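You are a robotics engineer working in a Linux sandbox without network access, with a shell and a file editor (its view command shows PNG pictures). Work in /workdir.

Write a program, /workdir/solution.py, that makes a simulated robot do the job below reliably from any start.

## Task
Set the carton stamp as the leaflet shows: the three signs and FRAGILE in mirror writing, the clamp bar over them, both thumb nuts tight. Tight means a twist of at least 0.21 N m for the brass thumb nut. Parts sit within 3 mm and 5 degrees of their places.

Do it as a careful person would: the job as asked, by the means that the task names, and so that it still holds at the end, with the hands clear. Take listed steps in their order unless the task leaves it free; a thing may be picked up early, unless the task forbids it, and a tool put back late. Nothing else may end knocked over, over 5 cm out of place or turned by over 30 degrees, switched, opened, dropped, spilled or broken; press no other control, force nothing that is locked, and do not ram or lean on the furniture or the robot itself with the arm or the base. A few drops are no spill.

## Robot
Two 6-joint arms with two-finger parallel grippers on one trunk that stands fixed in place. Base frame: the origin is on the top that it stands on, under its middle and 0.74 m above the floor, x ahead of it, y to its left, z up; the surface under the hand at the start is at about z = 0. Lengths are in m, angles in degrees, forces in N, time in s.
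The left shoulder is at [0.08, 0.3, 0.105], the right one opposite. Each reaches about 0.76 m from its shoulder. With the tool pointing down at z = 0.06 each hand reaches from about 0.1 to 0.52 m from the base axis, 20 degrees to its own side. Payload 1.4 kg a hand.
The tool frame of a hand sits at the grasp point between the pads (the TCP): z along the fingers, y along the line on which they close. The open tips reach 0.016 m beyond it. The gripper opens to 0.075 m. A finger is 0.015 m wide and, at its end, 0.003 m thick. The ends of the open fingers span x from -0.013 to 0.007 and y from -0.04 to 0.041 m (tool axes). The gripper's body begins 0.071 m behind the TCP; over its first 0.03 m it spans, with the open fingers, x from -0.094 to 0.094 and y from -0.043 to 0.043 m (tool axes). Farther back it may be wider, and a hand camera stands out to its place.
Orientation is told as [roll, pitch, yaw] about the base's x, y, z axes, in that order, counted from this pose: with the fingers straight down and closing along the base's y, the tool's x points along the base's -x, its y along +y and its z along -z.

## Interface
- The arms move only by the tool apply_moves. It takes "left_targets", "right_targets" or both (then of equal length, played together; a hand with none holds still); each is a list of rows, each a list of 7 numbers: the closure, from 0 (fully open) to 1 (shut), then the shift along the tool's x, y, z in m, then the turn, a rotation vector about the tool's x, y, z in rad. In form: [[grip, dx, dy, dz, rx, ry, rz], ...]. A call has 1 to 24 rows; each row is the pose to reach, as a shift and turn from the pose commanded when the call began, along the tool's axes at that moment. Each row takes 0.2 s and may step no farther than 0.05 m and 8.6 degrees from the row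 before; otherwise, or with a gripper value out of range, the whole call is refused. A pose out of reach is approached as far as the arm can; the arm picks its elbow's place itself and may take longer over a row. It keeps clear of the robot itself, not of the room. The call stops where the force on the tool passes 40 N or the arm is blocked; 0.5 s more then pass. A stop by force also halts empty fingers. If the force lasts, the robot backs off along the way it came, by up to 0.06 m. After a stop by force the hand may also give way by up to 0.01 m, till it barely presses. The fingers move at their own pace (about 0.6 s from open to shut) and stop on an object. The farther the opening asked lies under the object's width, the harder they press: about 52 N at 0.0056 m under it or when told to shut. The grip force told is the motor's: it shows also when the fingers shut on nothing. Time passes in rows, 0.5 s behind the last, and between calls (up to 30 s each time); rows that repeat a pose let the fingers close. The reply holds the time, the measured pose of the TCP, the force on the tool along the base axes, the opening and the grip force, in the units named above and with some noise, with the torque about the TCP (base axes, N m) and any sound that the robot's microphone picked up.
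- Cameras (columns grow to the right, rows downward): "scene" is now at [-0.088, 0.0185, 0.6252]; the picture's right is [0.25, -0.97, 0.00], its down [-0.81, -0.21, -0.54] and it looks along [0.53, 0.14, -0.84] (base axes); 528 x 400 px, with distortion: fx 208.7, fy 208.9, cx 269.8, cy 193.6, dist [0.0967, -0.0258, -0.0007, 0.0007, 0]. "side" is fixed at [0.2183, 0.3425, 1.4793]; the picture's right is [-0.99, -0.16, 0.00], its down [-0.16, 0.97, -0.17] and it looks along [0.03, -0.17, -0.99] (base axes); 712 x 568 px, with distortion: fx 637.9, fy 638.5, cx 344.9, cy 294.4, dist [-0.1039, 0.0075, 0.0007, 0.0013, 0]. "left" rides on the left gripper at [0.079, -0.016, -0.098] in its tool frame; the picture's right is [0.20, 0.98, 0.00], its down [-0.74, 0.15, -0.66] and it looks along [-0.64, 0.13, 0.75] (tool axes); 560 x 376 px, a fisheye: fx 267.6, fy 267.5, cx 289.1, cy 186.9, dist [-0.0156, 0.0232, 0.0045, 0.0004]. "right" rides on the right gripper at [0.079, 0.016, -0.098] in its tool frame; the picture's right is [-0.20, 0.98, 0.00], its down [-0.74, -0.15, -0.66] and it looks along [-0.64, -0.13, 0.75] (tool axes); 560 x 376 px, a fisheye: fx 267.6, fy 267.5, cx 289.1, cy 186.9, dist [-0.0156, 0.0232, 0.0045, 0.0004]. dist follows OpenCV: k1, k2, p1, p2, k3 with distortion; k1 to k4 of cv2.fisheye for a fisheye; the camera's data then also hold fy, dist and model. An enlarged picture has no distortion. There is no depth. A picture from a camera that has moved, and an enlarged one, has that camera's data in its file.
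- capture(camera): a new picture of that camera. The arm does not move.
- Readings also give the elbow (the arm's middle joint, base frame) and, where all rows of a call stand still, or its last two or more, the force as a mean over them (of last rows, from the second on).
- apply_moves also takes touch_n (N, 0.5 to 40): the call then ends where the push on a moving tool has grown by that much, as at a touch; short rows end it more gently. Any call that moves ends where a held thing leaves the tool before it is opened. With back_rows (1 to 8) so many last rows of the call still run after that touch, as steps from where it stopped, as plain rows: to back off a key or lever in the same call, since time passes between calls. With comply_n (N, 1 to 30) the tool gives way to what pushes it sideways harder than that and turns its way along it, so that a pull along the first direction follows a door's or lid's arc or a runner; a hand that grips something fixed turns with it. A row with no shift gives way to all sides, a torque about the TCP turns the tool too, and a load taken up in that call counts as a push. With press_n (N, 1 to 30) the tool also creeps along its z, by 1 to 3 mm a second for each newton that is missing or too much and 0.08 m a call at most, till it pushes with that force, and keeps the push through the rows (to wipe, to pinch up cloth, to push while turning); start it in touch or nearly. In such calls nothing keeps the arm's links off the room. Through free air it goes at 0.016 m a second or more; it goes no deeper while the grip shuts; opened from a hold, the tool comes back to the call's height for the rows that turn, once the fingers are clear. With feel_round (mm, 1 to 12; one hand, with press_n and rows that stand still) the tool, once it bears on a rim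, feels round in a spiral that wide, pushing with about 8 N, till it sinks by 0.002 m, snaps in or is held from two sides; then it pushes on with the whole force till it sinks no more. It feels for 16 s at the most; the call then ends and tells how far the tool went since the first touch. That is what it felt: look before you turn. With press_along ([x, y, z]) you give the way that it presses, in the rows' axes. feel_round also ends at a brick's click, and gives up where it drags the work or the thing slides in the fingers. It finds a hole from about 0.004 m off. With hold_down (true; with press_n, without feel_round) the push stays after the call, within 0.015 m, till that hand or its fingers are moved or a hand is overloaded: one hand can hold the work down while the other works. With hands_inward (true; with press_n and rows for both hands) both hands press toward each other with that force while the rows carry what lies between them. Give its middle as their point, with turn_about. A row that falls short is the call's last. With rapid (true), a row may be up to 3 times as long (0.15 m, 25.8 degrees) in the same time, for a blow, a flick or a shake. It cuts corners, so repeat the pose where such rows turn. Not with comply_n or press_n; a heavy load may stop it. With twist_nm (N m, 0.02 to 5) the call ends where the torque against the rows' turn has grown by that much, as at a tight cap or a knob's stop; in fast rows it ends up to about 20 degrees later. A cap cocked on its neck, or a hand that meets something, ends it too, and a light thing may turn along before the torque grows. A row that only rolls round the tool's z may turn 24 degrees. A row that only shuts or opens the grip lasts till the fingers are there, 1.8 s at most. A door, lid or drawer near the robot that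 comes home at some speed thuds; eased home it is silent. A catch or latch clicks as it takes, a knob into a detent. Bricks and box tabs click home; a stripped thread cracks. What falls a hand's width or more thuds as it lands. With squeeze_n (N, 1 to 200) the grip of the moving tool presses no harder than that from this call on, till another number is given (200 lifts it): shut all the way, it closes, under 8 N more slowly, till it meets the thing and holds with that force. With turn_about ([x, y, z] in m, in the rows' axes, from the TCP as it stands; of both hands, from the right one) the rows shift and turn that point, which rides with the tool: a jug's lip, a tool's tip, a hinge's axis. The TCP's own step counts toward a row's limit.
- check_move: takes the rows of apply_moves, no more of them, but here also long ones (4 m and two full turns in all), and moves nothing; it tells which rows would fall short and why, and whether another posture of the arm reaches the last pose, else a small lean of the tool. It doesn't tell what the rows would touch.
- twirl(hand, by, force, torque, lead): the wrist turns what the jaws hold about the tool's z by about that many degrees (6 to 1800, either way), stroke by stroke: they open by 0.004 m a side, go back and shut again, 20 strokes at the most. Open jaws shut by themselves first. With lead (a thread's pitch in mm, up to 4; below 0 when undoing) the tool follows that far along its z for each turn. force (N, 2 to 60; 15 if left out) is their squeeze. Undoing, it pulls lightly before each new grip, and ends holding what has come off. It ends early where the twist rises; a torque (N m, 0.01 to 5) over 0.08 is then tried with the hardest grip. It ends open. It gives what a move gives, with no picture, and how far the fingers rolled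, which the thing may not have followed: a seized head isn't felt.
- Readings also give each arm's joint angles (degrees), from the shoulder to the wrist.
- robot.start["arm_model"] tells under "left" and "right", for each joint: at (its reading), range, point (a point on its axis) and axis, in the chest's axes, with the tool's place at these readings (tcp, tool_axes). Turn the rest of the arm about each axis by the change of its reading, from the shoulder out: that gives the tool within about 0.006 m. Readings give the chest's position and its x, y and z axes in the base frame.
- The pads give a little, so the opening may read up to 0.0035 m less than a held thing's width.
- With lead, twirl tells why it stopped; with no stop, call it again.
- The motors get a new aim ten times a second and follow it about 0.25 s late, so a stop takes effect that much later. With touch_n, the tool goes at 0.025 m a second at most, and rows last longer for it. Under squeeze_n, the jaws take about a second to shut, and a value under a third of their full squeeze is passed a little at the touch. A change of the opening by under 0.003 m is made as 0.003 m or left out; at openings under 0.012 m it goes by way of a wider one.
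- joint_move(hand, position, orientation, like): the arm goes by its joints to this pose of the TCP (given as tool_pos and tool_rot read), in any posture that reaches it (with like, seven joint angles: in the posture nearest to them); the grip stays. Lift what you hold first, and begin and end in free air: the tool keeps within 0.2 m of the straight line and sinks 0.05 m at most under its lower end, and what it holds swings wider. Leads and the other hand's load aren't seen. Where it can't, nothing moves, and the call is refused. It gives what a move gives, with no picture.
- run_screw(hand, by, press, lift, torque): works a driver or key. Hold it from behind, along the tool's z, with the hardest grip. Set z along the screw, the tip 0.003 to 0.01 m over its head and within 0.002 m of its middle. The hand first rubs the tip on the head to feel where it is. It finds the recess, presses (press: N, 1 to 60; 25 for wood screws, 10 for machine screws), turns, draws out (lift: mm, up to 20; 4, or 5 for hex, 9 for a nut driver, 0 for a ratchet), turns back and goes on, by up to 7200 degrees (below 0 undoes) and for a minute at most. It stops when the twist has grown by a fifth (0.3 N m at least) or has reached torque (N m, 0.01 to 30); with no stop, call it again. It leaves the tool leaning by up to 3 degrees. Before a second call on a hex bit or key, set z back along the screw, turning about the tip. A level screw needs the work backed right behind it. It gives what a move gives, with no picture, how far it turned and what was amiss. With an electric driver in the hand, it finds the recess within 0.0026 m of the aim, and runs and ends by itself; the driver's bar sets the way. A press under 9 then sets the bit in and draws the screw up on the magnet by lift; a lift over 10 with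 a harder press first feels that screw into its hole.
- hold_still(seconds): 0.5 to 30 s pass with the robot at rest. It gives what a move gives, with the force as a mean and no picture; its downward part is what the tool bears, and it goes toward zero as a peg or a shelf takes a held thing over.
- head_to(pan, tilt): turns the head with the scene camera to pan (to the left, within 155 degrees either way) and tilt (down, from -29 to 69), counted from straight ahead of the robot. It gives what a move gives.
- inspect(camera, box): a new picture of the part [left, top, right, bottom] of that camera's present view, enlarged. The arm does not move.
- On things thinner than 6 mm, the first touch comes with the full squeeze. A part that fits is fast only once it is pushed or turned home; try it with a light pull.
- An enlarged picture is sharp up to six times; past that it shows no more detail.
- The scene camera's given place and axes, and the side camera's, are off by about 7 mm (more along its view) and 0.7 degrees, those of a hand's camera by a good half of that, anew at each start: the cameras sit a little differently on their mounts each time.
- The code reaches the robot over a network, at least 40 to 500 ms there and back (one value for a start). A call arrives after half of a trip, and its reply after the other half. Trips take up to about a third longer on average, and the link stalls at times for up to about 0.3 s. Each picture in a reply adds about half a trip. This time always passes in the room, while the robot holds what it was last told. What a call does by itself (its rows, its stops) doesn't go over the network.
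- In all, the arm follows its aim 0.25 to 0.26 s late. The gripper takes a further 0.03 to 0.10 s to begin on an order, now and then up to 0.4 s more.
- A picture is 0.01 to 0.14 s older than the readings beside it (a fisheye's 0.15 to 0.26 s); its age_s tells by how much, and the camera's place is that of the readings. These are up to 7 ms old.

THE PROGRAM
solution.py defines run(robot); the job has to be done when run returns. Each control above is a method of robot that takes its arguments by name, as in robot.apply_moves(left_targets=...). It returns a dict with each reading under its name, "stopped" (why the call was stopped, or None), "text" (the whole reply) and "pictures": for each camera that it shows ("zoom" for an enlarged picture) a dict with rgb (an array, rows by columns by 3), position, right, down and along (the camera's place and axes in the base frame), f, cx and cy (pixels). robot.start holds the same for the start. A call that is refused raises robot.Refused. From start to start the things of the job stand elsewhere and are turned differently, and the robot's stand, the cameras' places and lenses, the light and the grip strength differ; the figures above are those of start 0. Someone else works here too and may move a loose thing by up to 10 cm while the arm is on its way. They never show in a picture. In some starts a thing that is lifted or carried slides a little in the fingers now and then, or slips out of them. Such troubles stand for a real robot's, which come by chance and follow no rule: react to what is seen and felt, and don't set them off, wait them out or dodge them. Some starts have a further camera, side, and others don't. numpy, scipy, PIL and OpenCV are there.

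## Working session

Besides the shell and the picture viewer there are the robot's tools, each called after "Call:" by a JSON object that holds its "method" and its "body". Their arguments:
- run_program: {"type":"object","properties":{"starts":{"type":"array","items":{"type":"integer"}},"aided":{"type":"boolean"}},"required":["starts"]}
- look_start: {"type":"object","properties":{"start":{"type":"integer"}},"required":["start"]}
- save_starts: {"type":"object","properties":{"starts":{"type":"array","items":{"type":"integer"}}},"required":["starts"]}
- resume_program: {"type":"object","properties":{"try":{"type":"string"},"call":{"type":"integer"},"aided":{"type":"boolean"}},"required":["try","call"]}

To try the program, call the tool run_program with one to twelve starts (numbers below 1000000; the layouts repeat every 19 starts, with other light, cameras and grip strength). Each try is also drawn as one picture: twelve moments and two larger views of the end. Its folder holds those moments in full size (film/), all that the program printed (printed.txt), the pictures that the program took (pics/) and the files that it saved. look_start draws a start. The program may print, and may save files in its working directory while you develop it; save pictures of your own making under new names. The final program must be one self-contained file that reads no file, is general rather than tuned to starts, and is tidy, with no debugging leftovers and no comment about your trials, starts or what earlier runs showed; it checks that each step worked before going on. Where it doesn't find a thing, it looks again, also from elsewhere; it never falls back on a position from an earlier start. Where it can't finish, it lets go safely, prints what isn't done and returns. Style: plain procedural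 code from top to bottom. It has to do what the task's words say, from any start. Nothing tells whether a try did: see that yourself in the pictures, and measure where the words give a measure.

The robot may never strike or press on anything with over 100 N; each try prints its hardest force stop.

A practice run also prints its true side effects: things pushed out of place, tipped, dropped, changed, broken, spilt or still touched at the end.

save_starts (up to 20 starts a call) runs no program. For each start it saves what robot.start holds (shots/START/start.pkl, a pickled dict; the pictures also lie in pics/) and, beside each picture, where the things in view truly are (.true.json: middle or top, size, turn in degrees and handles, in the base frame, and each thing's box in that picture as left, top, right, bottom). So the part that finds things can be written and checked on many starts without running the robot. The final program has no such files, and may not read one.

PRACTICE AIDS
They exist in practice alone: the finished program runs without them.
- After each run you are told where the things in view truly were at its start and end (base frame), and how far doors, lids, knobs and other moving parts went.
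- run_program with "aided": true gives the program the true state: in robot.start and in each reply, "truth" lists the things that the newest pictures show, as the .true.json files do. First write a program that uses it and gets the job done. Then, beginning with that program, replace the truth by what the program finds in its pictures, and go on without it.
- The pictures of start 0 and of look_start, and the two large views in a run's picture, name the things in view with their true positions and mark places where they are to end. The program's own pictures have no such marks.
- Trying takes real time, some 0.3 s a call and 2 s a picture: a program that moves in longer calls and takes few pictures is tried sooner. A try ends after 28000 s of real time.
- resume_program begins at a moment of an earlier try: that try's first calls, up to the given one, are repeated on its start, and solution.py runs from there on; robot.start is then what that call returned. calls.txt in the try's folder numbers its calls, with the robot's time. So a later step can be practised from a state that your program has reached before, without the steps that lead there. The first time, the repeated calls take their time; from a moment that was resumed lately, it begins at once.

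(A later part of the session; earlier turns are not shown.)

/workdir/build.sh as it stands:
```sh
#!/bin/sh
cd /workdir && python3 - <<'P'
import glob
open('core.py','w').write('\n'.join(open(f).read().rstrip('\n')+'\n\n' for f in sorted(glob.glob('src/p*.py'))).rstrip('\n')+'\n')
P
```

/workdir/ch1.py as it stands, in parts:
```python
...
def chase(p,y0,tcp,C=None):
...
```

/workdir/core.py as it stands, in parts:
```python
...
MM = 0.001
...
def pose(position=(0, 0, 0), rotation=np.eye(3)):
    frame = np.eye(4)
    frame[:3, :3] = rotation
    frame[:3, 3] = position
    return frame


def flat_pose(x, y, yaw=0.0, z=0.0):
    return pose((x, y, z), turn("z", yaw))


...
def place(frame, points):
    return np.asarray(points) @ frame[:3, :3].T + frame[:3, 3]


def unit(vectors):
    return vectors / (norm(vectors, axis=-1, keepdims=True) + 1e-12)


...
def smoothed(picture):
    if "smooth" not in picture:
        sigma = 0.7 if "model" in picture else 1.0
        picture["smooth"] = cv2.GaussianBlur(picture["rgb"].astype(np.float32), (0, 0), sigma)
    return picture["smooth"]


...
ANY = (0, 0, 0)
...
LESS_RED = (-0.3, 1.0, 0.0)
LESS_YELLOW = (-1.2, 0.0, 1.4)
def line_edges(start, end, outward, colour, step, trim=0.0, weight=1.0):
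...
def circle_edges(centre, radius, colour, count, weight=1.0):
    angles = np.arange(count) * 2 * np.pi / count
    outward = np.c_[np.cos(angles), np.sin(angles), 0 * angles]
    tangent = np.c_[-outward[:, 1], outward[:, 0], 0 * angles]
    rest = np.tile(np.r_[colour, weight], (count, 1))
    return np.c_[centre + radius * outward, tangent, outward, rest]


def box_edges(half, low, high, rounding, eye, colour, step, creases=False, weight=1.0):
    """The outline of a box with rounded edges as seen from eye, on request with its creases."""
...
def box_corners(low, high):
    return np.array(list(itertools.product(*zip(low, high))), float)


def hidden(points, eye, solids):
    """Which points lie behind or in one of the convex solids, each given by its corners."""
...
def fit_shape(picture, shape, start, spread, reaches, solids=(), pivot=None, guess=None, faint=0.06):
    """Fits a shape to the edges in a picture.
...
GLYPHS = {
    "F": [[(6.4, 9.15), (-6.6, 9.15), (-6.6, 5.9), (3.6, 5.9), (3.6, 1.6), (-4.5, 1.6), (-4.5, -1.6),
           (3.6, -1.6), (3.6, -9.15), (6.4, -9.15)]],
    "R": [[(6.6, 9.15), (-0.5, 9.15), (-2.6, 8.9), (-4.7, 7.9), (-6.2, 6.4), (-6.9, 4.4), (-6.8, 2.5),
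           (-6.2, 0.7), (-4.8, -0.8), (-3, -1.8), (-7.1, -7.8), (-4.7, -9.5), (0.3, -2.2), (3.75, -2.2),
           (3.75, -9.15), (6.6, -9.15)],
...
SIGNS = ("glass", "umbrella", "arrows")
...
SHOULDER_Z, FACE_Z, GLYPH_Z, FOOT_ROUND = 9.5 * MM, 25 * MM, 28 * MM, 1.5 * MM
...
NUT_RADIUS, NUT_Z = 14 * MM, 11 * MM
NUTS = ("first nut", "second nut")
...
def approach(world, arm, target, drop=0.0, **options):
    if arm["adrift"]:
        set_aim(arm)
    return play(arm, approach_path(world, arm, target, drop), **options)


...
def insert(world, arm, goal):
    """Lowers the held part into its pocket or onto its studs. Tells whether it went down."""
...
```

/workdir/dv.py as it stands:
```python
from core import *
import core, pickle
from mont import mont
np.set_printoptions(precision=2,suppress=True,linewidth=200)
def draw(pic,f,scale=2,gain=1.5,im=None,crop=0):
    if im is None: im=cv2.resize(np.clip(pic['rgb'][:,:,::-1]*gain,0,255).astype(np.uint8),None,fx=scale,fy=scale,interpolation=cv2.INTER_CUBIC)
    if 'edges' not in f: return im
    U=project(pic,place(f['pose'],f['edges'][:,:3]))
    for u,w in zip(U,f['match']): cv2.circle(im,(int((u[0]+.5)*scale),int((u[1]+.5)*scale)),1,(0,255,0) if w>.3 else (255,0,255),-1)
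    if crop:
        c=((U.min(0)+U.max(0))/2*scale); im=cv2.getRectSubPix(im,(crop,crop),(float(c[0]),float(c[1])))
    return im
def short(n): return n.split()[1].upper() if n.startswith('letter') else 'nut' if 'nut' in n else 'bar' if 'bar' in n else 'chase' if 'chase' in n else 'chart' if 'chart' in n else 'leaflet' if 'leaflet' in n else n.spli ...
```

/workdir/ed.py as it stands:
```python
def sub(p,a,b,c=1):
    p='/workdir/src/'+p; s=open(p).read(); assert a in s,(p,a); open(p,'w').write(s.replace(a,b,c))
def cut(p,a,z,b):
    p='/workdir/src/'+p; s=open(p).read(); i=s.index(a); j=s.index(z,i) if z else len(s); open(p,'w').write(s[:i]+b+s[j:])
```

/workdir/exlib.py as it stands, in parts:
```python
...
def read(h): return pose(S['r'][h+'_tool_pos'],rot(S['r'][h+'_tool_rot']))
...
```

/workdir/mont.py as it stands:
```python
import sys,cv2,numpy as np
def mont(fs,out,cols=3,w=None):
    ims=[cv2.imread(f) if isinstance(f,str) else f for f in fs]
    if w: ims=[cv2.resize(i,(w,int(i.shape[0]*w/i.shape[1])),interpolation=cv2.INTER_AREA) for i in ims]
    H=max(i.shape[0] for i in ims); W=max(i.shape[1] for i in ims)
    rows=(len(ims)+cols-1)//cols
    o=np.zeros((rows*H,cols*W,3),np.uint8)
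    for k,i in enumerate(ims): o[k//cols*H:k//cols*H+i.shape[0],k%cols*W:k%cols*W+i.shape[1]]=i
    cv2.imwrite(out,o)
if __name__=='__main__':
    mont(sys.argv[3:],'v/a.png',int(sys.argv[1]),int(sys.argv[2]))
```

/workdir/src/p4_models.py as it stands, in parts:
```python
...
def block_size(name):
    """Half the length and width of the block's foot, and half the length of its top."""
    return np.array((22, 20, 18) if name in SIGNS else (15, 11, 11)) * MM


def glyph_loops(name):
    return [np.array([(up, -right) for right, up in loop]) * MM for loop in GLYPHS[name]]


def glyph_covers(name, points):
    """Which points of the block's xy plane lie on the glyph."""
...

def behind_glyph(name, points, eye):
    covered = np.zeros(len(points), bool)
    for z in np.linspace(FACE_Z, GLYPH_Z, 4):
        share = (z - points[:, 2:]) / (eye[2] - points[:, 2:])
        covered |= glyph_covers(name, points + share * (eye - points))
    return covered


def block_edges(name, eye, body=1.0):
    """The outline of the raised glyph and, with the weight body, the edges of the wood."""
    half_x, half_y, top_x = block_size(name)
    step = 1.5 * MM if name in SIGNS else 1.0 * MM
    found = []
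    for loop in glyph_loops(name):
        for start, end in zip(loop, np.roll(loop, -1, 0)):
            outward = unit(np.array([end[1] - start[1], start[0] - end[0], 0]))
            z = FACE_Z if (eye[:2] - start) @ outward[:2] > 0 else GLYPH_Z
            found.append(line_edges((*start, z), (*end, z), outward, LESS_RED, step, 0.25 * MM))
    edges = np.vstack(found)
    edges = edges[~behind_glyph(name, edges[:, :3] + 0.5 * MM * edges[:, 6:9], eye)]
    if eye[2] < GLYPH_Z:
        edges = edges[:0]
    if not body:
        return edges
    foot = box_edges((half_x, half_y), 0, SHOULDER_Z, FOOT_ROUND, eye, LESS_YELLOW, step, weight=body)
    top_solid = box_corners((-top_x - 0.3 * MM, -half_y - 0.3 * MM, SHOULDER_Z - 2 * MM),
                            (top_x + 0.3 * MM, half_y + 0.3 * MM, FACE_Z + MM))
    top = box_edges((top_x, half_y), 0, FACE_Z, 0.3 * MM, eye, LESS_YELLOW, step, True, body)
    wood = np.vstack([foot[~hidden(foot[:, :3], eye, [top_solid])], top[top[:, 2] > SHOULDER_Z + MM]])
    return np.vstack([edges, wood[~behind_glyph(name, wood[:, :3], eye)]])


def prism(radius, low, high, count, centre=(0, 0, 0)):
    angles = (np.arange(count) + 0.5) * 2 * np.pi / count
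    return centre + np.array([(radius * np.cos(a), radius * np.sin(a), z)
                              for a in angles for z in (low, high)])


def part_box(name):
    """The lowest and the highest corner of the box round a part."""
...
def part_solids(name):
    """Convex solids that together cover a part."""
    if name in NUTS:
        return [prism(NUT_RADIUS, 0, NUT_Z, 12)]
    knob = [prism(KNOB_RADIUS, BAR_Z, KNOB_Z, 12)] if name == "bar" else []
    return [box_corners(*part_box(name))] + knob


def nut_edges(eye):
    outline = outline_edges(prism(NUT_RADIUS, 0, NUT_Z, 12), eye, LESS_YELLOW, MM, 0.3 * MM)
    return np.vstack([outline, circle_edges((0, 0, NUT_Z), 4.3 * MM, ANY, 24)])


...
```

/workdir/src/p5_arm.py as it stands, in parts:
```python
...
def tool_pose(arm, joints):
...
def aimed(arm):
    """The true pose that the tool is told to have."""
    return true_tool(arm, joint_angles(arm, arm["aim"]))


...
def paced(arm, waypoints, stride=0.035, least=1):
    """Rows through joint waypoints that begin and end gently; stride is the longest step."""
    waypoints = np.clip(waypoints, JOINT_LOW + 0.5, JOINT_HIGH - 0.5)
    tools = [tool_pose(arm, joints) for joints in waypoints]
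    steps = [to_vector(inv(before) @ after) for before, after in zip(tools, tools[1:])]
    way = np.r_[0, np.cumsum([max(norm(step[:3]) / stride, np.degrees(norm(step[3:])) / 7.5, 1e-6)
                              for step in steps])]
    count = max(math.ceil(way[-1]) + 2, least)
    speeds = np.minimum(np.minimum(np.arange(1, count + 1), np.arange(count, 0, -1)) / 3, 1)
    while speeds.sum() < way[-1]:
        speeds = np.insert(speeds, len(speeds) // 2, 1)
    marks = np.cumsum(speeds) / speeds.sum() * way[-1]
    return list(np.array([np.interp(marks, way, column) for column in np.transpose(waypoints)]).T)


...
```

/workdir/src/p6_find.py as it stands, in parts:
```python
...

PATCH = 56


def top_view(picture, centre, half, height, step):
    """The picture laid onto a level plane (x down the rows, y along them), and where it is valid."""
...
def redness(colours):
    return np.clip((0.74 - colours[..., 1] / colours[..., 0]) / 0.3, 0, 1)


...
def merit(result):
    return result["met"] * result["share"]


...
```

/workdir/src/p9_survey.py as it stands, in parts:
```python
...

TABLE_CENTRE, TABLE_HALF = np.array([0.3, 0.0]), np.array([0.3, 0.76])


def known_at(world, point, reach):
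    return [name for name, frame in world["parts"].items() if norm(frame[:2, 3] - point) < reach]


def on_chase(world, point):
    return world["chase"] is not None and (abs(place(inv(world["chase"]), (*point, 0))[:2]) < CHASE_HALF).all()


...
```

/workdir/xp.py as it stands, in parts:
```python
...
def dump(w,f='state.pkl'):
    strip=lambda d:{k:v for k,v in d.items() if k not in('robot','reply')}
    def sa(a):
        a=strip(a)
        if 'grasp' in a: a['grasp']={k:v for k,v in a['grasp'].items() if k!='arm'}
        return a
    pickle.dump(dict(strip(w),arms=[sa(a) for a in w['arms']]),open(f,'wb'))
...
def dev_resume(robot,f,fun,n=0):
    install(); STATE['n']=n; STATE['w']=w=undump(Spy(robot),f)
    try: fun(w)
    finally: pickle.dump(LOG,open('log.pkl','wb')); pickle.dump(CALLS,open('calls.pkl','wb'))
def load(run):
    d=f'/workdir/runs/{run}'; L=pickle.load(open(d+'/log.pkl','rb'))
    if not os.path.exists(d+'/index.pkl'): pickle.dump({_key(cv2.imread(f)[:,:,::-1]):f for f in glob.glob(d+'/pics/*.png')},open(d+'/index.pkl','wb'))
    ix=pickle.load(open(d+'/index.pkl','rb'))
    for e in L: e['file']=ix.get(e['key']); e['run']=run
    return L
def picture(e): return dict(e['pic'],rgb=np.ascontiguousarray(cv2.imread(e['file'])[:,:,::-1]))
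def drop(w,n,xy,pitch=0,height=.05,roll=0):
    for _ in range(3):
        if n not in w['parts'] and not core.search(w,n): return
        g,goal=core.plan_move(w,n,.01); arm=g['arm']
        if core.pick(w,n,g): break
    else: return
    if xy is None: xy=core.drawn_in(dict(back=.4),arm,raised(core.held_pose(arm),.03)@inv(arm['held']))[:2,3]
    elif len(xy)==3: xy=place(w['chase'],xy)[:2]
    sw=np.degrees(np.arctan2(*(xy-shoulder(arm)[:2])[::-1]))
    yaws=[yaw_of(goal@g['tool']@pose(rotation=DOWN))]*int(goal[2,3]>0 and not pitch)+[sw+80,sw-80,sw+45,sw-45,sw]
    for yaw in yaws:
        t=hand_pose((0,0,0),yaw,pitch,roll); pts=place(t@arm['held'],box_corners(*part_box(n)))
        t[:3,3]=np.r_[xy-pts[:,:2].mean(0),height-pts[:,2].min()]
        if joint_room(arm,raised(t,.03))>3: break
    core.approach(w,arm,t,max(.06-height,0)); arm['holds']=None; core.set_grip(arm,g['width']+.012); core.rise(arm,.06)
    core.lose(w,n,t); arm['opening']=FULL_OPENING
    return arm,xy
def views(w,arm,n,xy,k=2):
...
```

```bash
cd /workdir && cat > /tmp/e1.py <<'E'
import sys; sys.path.insert(0,'/workdir')
from ed import *
sub('p5_arm.py','''    tools = [tool_pose(arm, joints) for joints in waypoints]
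''','''    waypoints = np.vstack([np.linspace(start, end, int(abs(end - start).max() / 4) + 2)
                           for start, end in zip(waypoints, waypoints[1:])])
    tools = [tool_pose(arm, joints) for joints in waypoints]
''')
s=open('/workdir/xp.py').read()
s=s.replace("    core.approach(w,arm,t,max(.06-height,0));","    else: core.print('NOWAY',n); t=aimed(arm)\n    core.approach(w,arm,t,max(.06-height,0));")
open('/workdir/xp.py','w').write(s)
E
python3 /tmp/e1.py && ./build.sh && cat > solution.py <<'E'
import sys; sys.path.insert(0,'/workdir')
from xp import *
def go(w):
    for n,xy,p,h in [('glass',None,-43,.12),('umbrella',(.06,-.045,0),0,.05),('F',(-.036,-.066,0),0,.018),('R',(.02,.07,0),25,.05),('A',(-.066,.02,0),0,.05),('G',None,-42,.09),('I',None,42,.12),('L',(-.01,.122,0),0,.05),(NUTS[0],(-.14,-.1,0),43,.06),(NUTS[1],(-.003,-.124,0),0,.035),('bar',(-.10,-.02,0),20,.055)]:
        r=drop(w,n,xy,p,h)
        if r: views(w,r[0],n,r[1]); core.DEV_MARK(w,n)
def run(robot): dev_resume(robot,'/workdir/runs/024_start10/state_ready.pkl',go,57)
E
```

```text
(no output)
```

Call:
{"method": "resume_program", "body": {"try": "024_start10", "call": 57, "aided": true}}

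```text
start 10: the program ran to its end; ended at 471 s after 194 calls; force stops 0; side effects: none; picture: runs/029_start10/film.png
truly, at the start (base frame, m): letter f type block middle [0.221, 0.38, 0.014], turned 156.0 degrees; letter r type block middle [0.427, 0.342, 0.014], turned 44.0 degrees; letter a type block middle [0.509, 0.24, 0.014], turned 65.0 degrees; letter g type block middle [0.211, -0.017, 0.014], turned -111.0 degrees; letter i type block middle [0.512, 0.024, 0.014], turned -87.0 degrees; letter l type block middle [0.211, 0.073, 0.014], turned 41.0 degrees; letter e type block middle [0.306, 0.46, 0.014], turned 109.0 degrees; arrows type block middle [0.474, -0.249, 0.014], turned 102.0 degrees; umbrella type block middle [0.381, -0.164, 0.014], turned -6.0 degrees; glass type block middle [0.268, -0.286, 0.014], turned -87.0 degrees; clamp bar middle [0.438, 0.078, 0.009], turned -96.0 degrees; brass thumb nut middle [0.479, -0.34, 0.006], turned 44.0 degrees; brass thumb nut middle [0.35, -0.397, 0.006], turned 46.0 degrees; letter k type block middle [0.407, 0.41, 0.014], turned -90.0 degrees; letter p type block middle [0.275, 0.344, 0.014], turned 0.0 degrees; carton stamp leaflet middle [0.65, 0.266, 0.133], turned -88.0 degrees
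truly, at the end (base frame, m): letter f type block middle [0.292, -0.023, 0.025], turned -159.0 degrees; letter r type block middle [0.36, 0.096, 0.022], turned 94.0 degrees; letter a type block middle [0.229, 0.127, 0.011], turned -70.0 degrees; letter g type block middle [0.068, 0.069, 0.011], turned 122.0 degrees; letter i type block middle [0.51, 0.067, 0.011], turned 132.0 degrees; letter l type block middle [0.301, 0.135, 0.025], turned 39.0 degrees; letter e type block middle [0.306, 0.46, 0.014], turned 109.0 degrees; arrows type block middle [0.474, -0.249, 0.014], turned 102.0 degrees; umbrella type block middle [0.381, -0.178, 0.014], turned 8.0 degrees; glass type block middle [0.319, -0.204, 0.02], turned 136.0 degrees; clamp bar middle [0.22, 0.027, 0.016], turned -68.0 degrees; brass thumb nut middle [0.326, -0.061, 0.027], turned 129.0 degrees; brass thumb nut middle [0.341, -0.394, 0.006], turned 46.0 degrees; iron type chase middle [0.327, 0.05, 0.015], turned -90.0 degrees; letter p type block middle [0.275, 0.344, 0.014], turned 0.0 degrees; letter k type block middle [0.407, 0.41, 0.014], turned -90.0 degrees
[67] SOUND ['heard: thud']
[81] NOWAY umbrella
[172] NOWAY I
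[206] NOWAY first nut
```

```bash
cd /workdir && cat > t11.py <<'E'
from xp import *
import subprocess
D=[]
for r in ('027_start8','029_start10'):
    L=[e for e in load(r) if e['by']=='views']
    D+=[(a,b) for a,b in zip(L[::2],L[1::2])]
pickle.dump(D,open('v/fallen.pkl','wb'))
print([(i,b['name']) for i,(a,b) in enumerate(D)])
subprocess.run(['python3','mont.py','7','220']+[b['file'] for a,b in D])
E
python3 t11.py
```

```text
[(0, 'G'), (1, 'G'), (2, 'I'), (3, 'I'), (4, 'L'), (5, 'L'), (6, 'E'), (7, 'E'), (8, 'first nut'), (9, 'first nut'), (10, 'glass'), (11, 'glass'), (12, 'umbrella'), (13, 'umbrella'), (14, 'F'), (15, 'F'), (16, 'R'), (17, 'R'), (18, 'A'), (19, 'A'), (20, 'G'), (21, 'G'), (22, 'I'), (23, 'I'), (24, 'L'), (25, 'L'), (26, 'first nut'), (27, 'first nut'), (28, 'second nut'), (29, 'second nut'), (30, 'bar'), (31, 'bar')]
```

View /workdir/v/a.png

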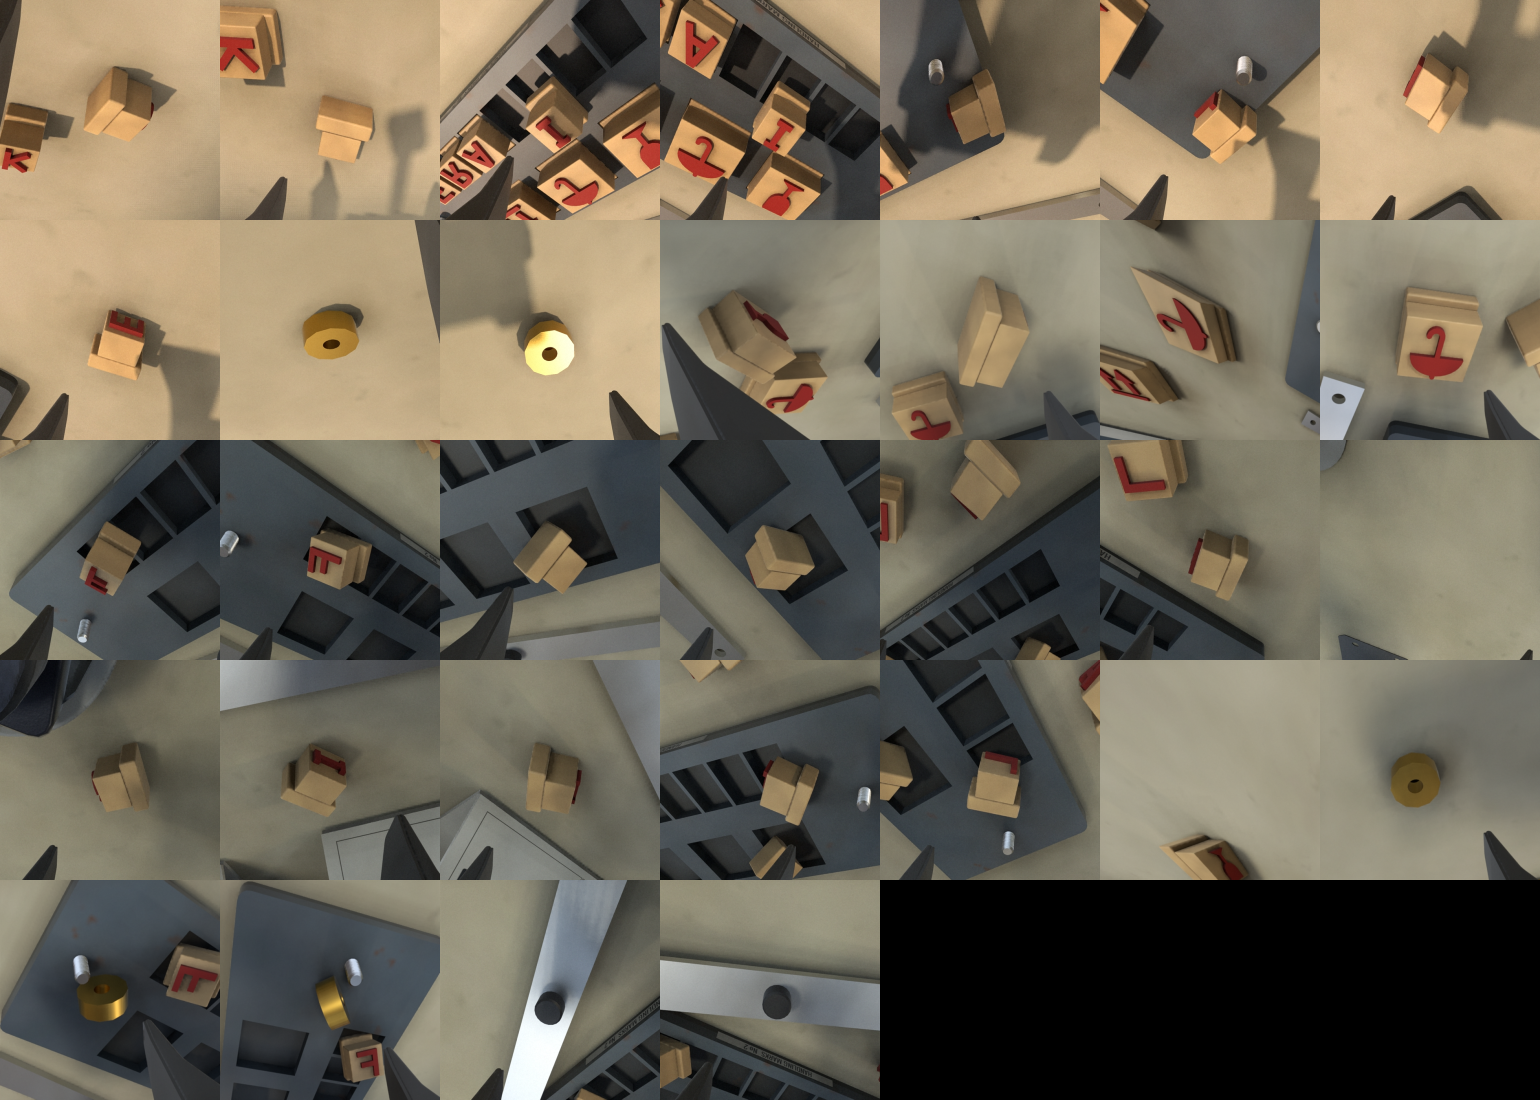

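```bash
cd /workdir && cat > t12.py <<'E'
from xp import *
D=pickle.load(open('v/fallen.pkl','rb'))
def warm(c): return np.log((c[...,0]+3)/(c[...,2]+3))
ims=[]
for i in (0,3,4,5,6,9,10,14,17,19,21,23,25,29):
    a,b=D[i]; A,B=picture(a),picture(b)
    c=smoothed(A); m=c.mean(-1); ref=np.median(warm(c)[m>np.percentile(m,60)])
    w=warm(cv2.GaussianBlur(smoothed(B),(0,0),1.5))-ref
    print(i,round(ref,2),end='; ')
    im=cv2.applyColorMap(np.uint8(np.clip((w+.2)/.8,0,1)*255),cv2.COLORMAP_TURBO); ims.append(cv2.resize(im,(220,220)))
F=[]
for i in (0,4,10,17):
    A=picture(D[i][0]); c=smoothed(A); m=c.mean(-1); ref=np.median(warm(c)[m>np.percentile(m,60)])
    F.append(cv2.resize(cv2.applyColorMap(np.uint8(np.clip((warm(c)-ref+.2)/.8,0,1)*255),cv2.COLORMAP_TURBO),(385,258)))
cv2.imwrite('v/a.png',np.vstack([np.hstack(ims[:7]),np.hstack(ims[7:]),np.hstack(F)]))
E
python3 t12.py
```

```text
0 0.37; 3 0.39; 4 0.39; 5 0.39; 6 0.4; 9 0.39; 10 0.17; 14 0.19; 17 0.17; 19 0.18; 21 0.18; 23 0.07; 25 0.17; 29 0.17; 
```

View /workdir/v/a.png

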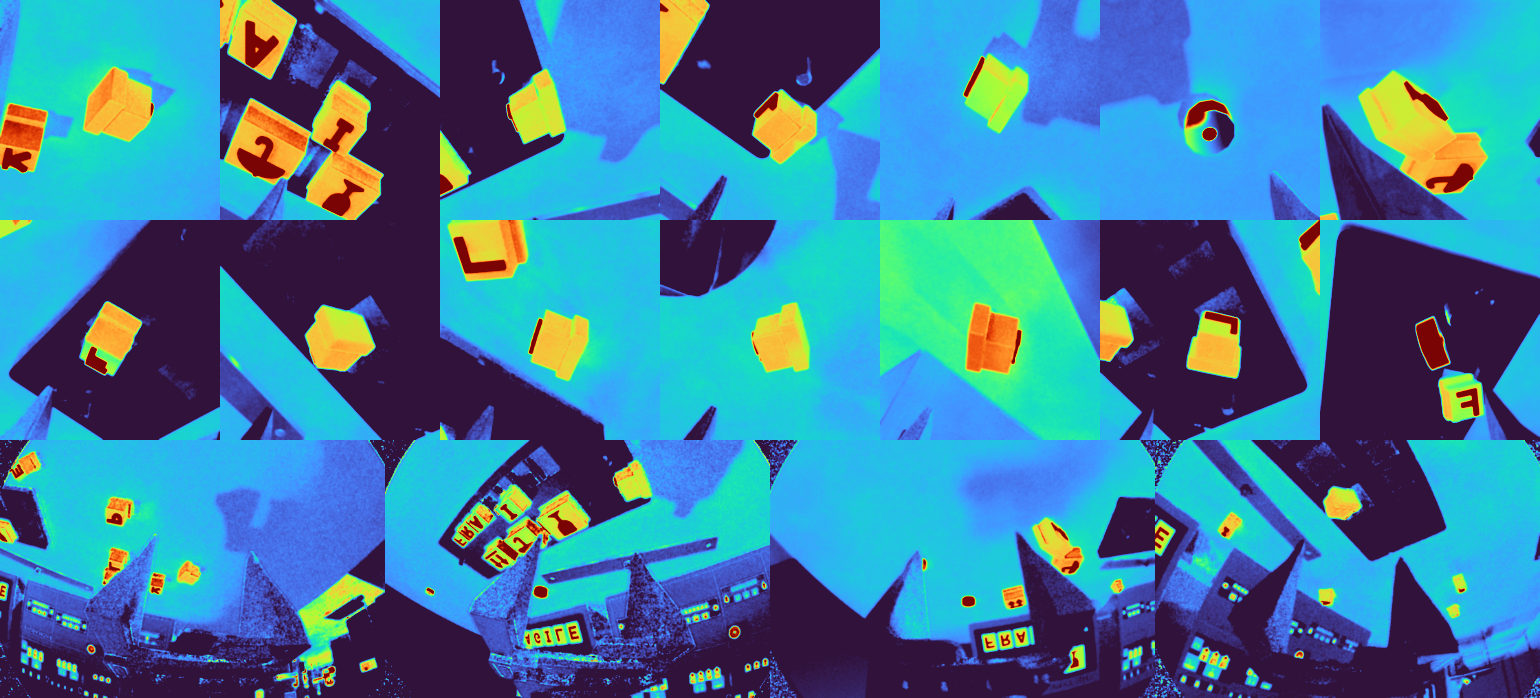

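```bash
cd /workdir
cat > /tmp/e1.py <<'E'
import sys; sys.path.insert(0,'/workdir')
from ed import *
cut('p4_models.py','def behind_glyph','def prism','''def behind_glyph(name, points, eye):
    covered = np.zeros(len(points), bool)
    for z in np.linspace(FACE_Z, GLYPH_Z, 4) if eye[2] > GLYPH_Z else ():
        share = (z - points[:, 2:]) / (eye[2] - points[:, 2:])
        covered |= glyph_covers(name, points + share * (eye - points))
    return covered


def block_solids(name, swell=0.0):
    """The block's foot and its top."""
    half_x, half_y, top_x = block_size(name) + swell
    return [box_corners((-half_x, -half_y, -swell), (half_x, half_y, SHOULDER_Z + swell)),
            box_corners((-top_x, -half_y, SHOULDER_Z - 2 * MM), (top_x, half_y, FACE_Z + swell))]


def block_edges(name, eye, body=1.0):
    """The outline of the raised glyph and, with the weight body, the edges of the wood."""
    half_x, half_y, top_x = block_size(name)
    step = 1.5 * MM if name in SIGNS else 1.0 * MM
    found = []
    for loop in glyph_loops(name):
        for start, end in zip(loop, np.roll(loop, -1, 0)):
            outward = unit(np.array([end[1] - start[1], start[0] - end[0], 0]))
            z = FACE_Z if (eye[:2] - start) @ outward[:2] > 0 else GLYPH_Z
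            found.append(line_edges((*start, z), (*end, z), outward, LESS_RED, step, 0.25 * MM))
    edges = np.vstack(found)
    edges = edges[~behind_glyph(name, edges[:, :3] + 0.5 * MM * edges[:, 6:9], eye) & (eye[2] > GLYPH_Z)]
    if not body:
        return edges
    foot = box_edges((half_x, half_y), 0, SHOULDER_Z, FOOT_ROUND, eye, LESS_YELLOW, step, eye[2] < FACE_Z, body)
    top = box_edges((top_x, half_y), 0, FACE_Z, 0.3 * MM, eye, LESS_YELLOW, step, True, body)
    foot_solid, top_solid = block_solids(name, 0.3 * MM)
    wood = np.vstack([foot[~hidden(foot[:, :3], eye, [top_solid])], top[~hidden(top[:, :3], eye, [foot_solid])]])
    return np.vstack([edges, wood[~behind_glyph(name, wood[:, :3], eye)]])


''')
sub('p4_models.py','''    return np.vstack([outline, circle_edges((0, 0, NUT_Z), 4.3 * MM, ANY, 24)])''','''    holes = [circle_edges((0, 0, z), 4.3 * MM, ANY, 24) for z in (0, NUT_Z) if (eye[2] - z) * (z - MM) > 0]
    return np.vstack([outline, *holes])''')
sub('p4_models.py','''def nut_edges(eye):''','''def part_middle(name):
    return np.mean(part_box(name), 0)


def lowest(name, frame):
    """The height of a part's lowest point."""
    return place(frame, np.vstack(block_solids(name) if name in GLYPHS else part_solids(name)))[:, 2].min()


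def nut_edges(eye):''')
open('/workdir/src/p6_strays.py','w').write('''# ---------------------------------------------------------------- finding a part that has fallen
# Wood, red and brass are all warmer in colour than the table and the chase. A stray is a warm
# patch that no known part explains.

STRAY_Z, STRAY_STEP, STRAY_HALF = 18 * MM, 1.5 * MM, 51 * MM


def warmth(colours):
    return np.log((colours[..., 0] + 4) / (colours[..., 2] + 4))


def table_warmth(picture, centre):
    colours, valid, points = top_view(picture, centre, (0.2, 0.2), 0, 4 * MM)
    colours = colours[valid & (abs(points - TABLE_CENTRE) < TABLE_HALF - 0.04).all(-1)]
    if not len(colours):
        return np.inf
    return np.median(warmth(colours[colours.sum(1) >= np.median(colours.sum(1))]))


def solids_near(world, picture, centre, swell=0.0):
    """The known parts near centre as solids in the camera's frame."""
    return [place(inv(picture["eye"]) @ world["parts"][name], corners + swell * np.sign(corners - corners.mean(0)))
            for name in known_at(world, centre, 0.25) for corners in part_solids(name)]


def stray_view(world, picture, centre, half):
    """A top view that is 1 on strays, -1 on what is not warm and 0 where it cannot tell; also its redness."""
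    colours, valid, points = top_view(picture, centre, half, STRAY_Z, STRAY_STEP)
    covers = picture["covers"] + solids_near(world, picture, centre, picture["doubt"][0] / 2)
    unexplained = top_view(dict(picture, covers=covers), centre, half, STRAY_Z, STRAY_STEP)[1]
    warm = np.clip((warmth(colours) - table_warmth(picture, centre) - 0.18) / 0.06, -1, 1)
    return np.minimum(warm, unexplained) * valid, redness(colours) * (warm > 0) * unexplained, points


def strays(world, picture, centre, half):
    """The middles of the strays on the table, the nearest to centre first."""
    evidence, _, points = stray_view(world, picture, centre, half)
    mask = cv2.morphologyEx(np.uint8(evidence > 0), cv2.MORPH_OPEN, np.ones((5, 5), np.uint8))
    count, labels, stats, _ = cv2.connectedComponentsWithStats(mask)
    middles = [points[labels == k].mean(0) for k in range(1, count)
               if stats[k, 4] * STRAY_STEP ** 2 > 130 * MM ** 2 and stats[k, 2:4].max() * STRAY_STEP < 0.11]
    return sorted((middle for middle in middles if (abs(middle - TABLE_CENTRE) < TABLE_HALF).all()),
                  key=lambda middle: norm(middle - centre))


@functools.cache
def all_turns():
    """Rotations about 15 degrees apart, but for half a turn about z."""
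    tilts = np.degrees(np.arccos(np.linspace(1, -1, 180)))
    return Rotation.from_euler("ZYZ", [(137.5 * k, tilt, yaw) for k, tilt in enumerate(tilts)
                                       for yaw in range(0, 180, 15)], degrees=True).as_matrix()


def draw_solids(solids, eye, centre):
    """What convex solids cover of the top view round a stray."""
    drawing = np.zeros((round(2 * STRAY_HALF / STRAY_STEP) + 1,) * 2, np.uint8)
    for corners in solids:
        flat = eye[:2] + (corners - eye)[:, :2] * (STRAY_Z - eye[2]) / (corners[:, 2:] - eye[2])
        pixels = (flat - centre + STRAY_HALF)[:, ::-1] / STRAY_STEP
        cv2.fillConvexPoly(drawing, cv2.convexHull(np.int32(16 * pixels)), 1, shift=4)
    return drawing.ravel() > 0


def likely_poses(world, picture, name, centre, count):
    """The poses in which a block's or a nut's outline best covers the stray at centre."""
    evidence, red, _ = stray_view(world, picture, centre, [STRAY_HALF] * 2)
    eye, floor = picture["eye"][:3, 3], 11 * MM if on_chase(world, centre) else 0
    sight = (np.r_[centre, STRAY_Z] - eye) / (STRAY_Z - eye[2])
    solids = block_solids(name, -0.6 * MM) if name in GLYPHS else [prism(NUT_RADIUS - MM, MM, NUT_Z - MM, 12)]
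    face = box_corners(*(solids[-1].max(0) * (sign, sign, 0) + (0, 0, z) for sign, z in ((-1, FACE_Z), (1, GLYPH_Z))))
    frames, bodies, faces = [], [], []
    for rotation in all_turns():
        frame = pose(rotation=rotation) @ pose(-part_middle(name))
        frame[:3, 3] += eye + sight * (floor - place(frame, np.vstack(solids))[:, 2].min() - eye[2])
        body = draw_solids([place(frame, corners) for corners in solids], eye, centre)
        facing = (eye - place(frame, face[0])) @ rotation[:, 2] > 0
        frames.append(frame)
        bodies.append(body)
        faces.append(draw_solids([place(frame, face)] * (name in GLYPHS), eye, centre) & (facing | ~body))
    shifts = list(itertools.product(range(-6, 7), repeat=2))
    scores = sum(np.float32(drawings) @ np.float32([np.roll(view, shift, (0, 1)).ravel() for shift in shifts]).T
                 for drawings, view in ((bodies, evidence), (faces, 2 * red)))
    best, poses = scores.max(1), []
    for _ in range(count):
        k = best.argmax()
        poses.append(pose(np.r_[shifts[scores[k].argmax()], 0] * -STRAY_STEP) @ frames[k])
        alike = abs((all_turns() * all_turns()[k]).sum(1))
        best[(alike[:, 2] > 0.96) & ((alike[:, 0] > 0.96) | (name in NUTS))] = -np.inf
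    return poses


def fit_fallen(world, picture, name, guess, slack):
    """Fits a part that may lie any way up. The result's pose is in the table's frame."""
    start = inv(picture["eye"]) @ guess
    reach = slack * picture["f"] / norm(start[:3, 3])
    result = fit_shape(picture, functools.partial(part_edges, name), start, [2 * slack] * 3 + [8] * 3,
                       [reach, reach / 2 + 1, reach / 3 + 1, reach / 4 + 1, 2],
                       picture["covers"] + solids_near(world, picture, guess[:2, 3]),
                       pivot=start @ pose(part_middle(name)))
    result["pose"] = picture["eye"] @ result["pose"]
    return result
''')
sub('p9_survey.py','''TABLE_CENTRE, TABLE_HALF = np.array([0.3, 0.0]), np.array([0.3, 0.76])

''','')
sub('p6_find.py','PATCH = 56\n','PATCH = 56\nTABLE_CENTRE, TABLE_HALF = np.array([0.3, 0.0]), np.array([0.3, 0.76])\n')
E
python3 /tmp/e1.py && ./build.sh && cat > t13.py <<'E'
from xp import *
D=pickle.load(open('v/fallen.pkl','rb'))
ims=[]
for i,(a,b) in enumerate(D):
    n=b['name']
    if n=='bar' or i in(20,26,12): continue
    A,B=picture(a),picture(b); w=dict(parts=b['parts'],chase=b['chase'],done=b['done'])
    eye=B['eye']; c=(eye[:3,3]+eye[:3,2]*(STRAY_Z-eye[2,3])/eye[2,2])[:2]
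    t0=time.time(); S=strays(w,A,c,(.14,.14))
    if not S: print(i,n,'no stray'); continue
    P=likely_poses(w,A,n,S[0],8); t1=time.time()
    R=[fit_fallen(w,B,n,p@flat_pose(0,0,y),3*MM) for p in P for y in ((0,180) if n in GLYPHS else (0,15))]
    k=int(np.argmax([merit(r) for r in R])); r=R[k]; f=r['pose']
    others=[merit(o) for o in R if abs(o['pose'][:3,2]@f[:3,2])<.9 or n in GLYPHS and abs(o['pose'][:3,0]@f[:3,0])<.9]
    print(i,n[:3],len(S),'k',k//2,'share %.2f merit %.0f next %.0f'%(r['share'],merit(r),max(others+[0])),(place(f,part_middle(n))*1e3).round(),'up',f[2,:3],'low %.1f'%(lowest(n,f)*1e3),'t %.1f %.1f'%(t1-t0,time.time()-t1))
    ims.append(cv2.resize(draw(B,dict(r,pose=inv(eye)@f),1,1.3,crop=300),(220,220)))
while len(ims)%7: ims.append(ims[0]*0)
cv2.imwrite('v/a.png',np.vstack([np.hstack(ims[k:k+7]) for k in range(0,len(ims),7)]))
E
python3 t13.py
```

```text
0 G 1 k 0 share 0.52 merit 56 next 11 [358. 360.  12.] up [ 0.01 -1.    0.02] low 0.4 t 0.3 0.5
1 G 1 k 0 share 0.73 merit 93 next 30 [358. 359.  13.] up [ 0.   -1.    0.03] low 1.4 t 0.3 0.5
2 I 2 k 2 share 0.68 merit 107 next 6 [304. -19.  28.] up [ 0. -0.  1.] low 14.1 t 0.2 0.5
3 I 1 k 0 share 0.76 merit 131 next 15 [305. -21.  28.] up [-0. -0.  1.] low 14.2 t 0.2 0.5
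4 L 3 k 0 share 0.00 merit 0 next 0 [303. -18.  32.] up [0.47 0.27 0.84] low 10.1 t 0.2 0.1
5 L 1 k 0 share 0.63 merit 89 next 13 [347.  90.  26.] up [ 0.01  1.   -0.02] low 14.3 t 0.2 0.5
6 E 3 k 0 share 0.00 merit 0 next 0 [339.  96.  32.] up [-0.72  0.19  0.66] low 10.1 t 0.3 0.1
7 E 2 k 6 share 0.61 merit 101 next 18 [194. 137.  10.] up [ 0.01 -1.   -0.03] low -1.0 t 0.2 0.5
8 fir 1 k 4 share 0.80 merit 82 next 28 [ 442. -562.   10.] up [-0.02 -0.01 -1.  ] low 4.3 t 0.2 0.3
9 fir 1 k 0 share 0.34 merit 14 next 10 [ 442. -561.   13.] up [-0.72  0.48  0.49] low -1.8 t 0.2 0.3
10 gla 1 k 0 share 0.27 merit 17 next 6 [ 314. -208.   20.] up [ 0.   -1.   -0.01] low 0.2 t 0.2 0.5
11 gla 1 k 0 share 0.38 merit 31 next 15 [ 313. -207.   21.] up [-0.01  1.    0.  ] low 0.7 t 0.2 0.5
13 umb 2 k 5 share 0.62 merit 97 next 11 [ 376. -182.   14.] up [0. 0. 1.] low 0.1 t 0.2 0.6
14 F 3 k 2 share 0.54 merit 53 next 20 [288. -26.  26.] up [-0.39  0.19  0.9 ] low 5.3 t 0.2 0.5
15 F 1 k 2 share 0.64 merit 99 next 17 [288. -25.  26.] up [-0.43  0.19  0.88] low 5.0 t 0.2 0.5
16 R 1 k 2 share 0.75 merit 86 next 22 [358.  94.  22.] up [-0.57  0.81 -0.13] low 5.3 t 0.2 0.5
17 R 1 k 4 share 0.57 merit 67 next 16 [359.  94.  21.] up [-0.57  0.81 -0.12] low 4.5 t 0.2 0.5
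18 A 3 k 4 share 0.95 merit 9 next 7 [279. -13.  33.] up [-0.63  0.35  0.7 ] low 10.1 t 0.2 0.2
19 A 2 k 1 share 0.45 merit 52 next 21 [227. 126.  11.] up [ 0.01  1.   -0.02] low -0.7 t 0.2 0.5
21 G 2 k 0 share 0.00 merit 0 next 0 [215. 122.  21.] up [0.75 0.2  0.63] low -0.9 t 0.2 0.1
22 I 1 k 0 share 0.63 merit 92 next 8 [508.  63.  12.] up [-0.01  1.   -0.02] low 0.9 t 0.2 0.5
23 I 1 k 2 share 0.44 merit 33 next 19 [508.  64.  12.] up [ 0.07  1.   -0.01] low 0.2 t 0.2 0.4
24 L 1 k 6 share 0.63 merit 66 next 49 [299. 134.  25.] up [ 0.01  1.   -0.01] low 13.5 t 0.2 0.4
25 L 3 k 1 share 0.72 merit 116 next 20 [300. 134.  25.] up [-0.01  1.   -0.03] low 13.5 t 0.2 0.5
27 fir 1 k 7 share 0.79 merit 81 next 29 [ 335. -398.    7.] up [ 0. -0. -1.] low 1.6 t 0.2 0.3
28 sec 3 k 0 share 0.77 merit 76 next 17 [322. -63.  28.] up [-1. -0. -0.] low 14.4 t 0.2 0.3
29 sec 3 k 0 share 0.00 merit 0 next 0 [361.  99.  19.] up [-0.25  0.07  0.97] low 9.8 t 0.2 0.0
```

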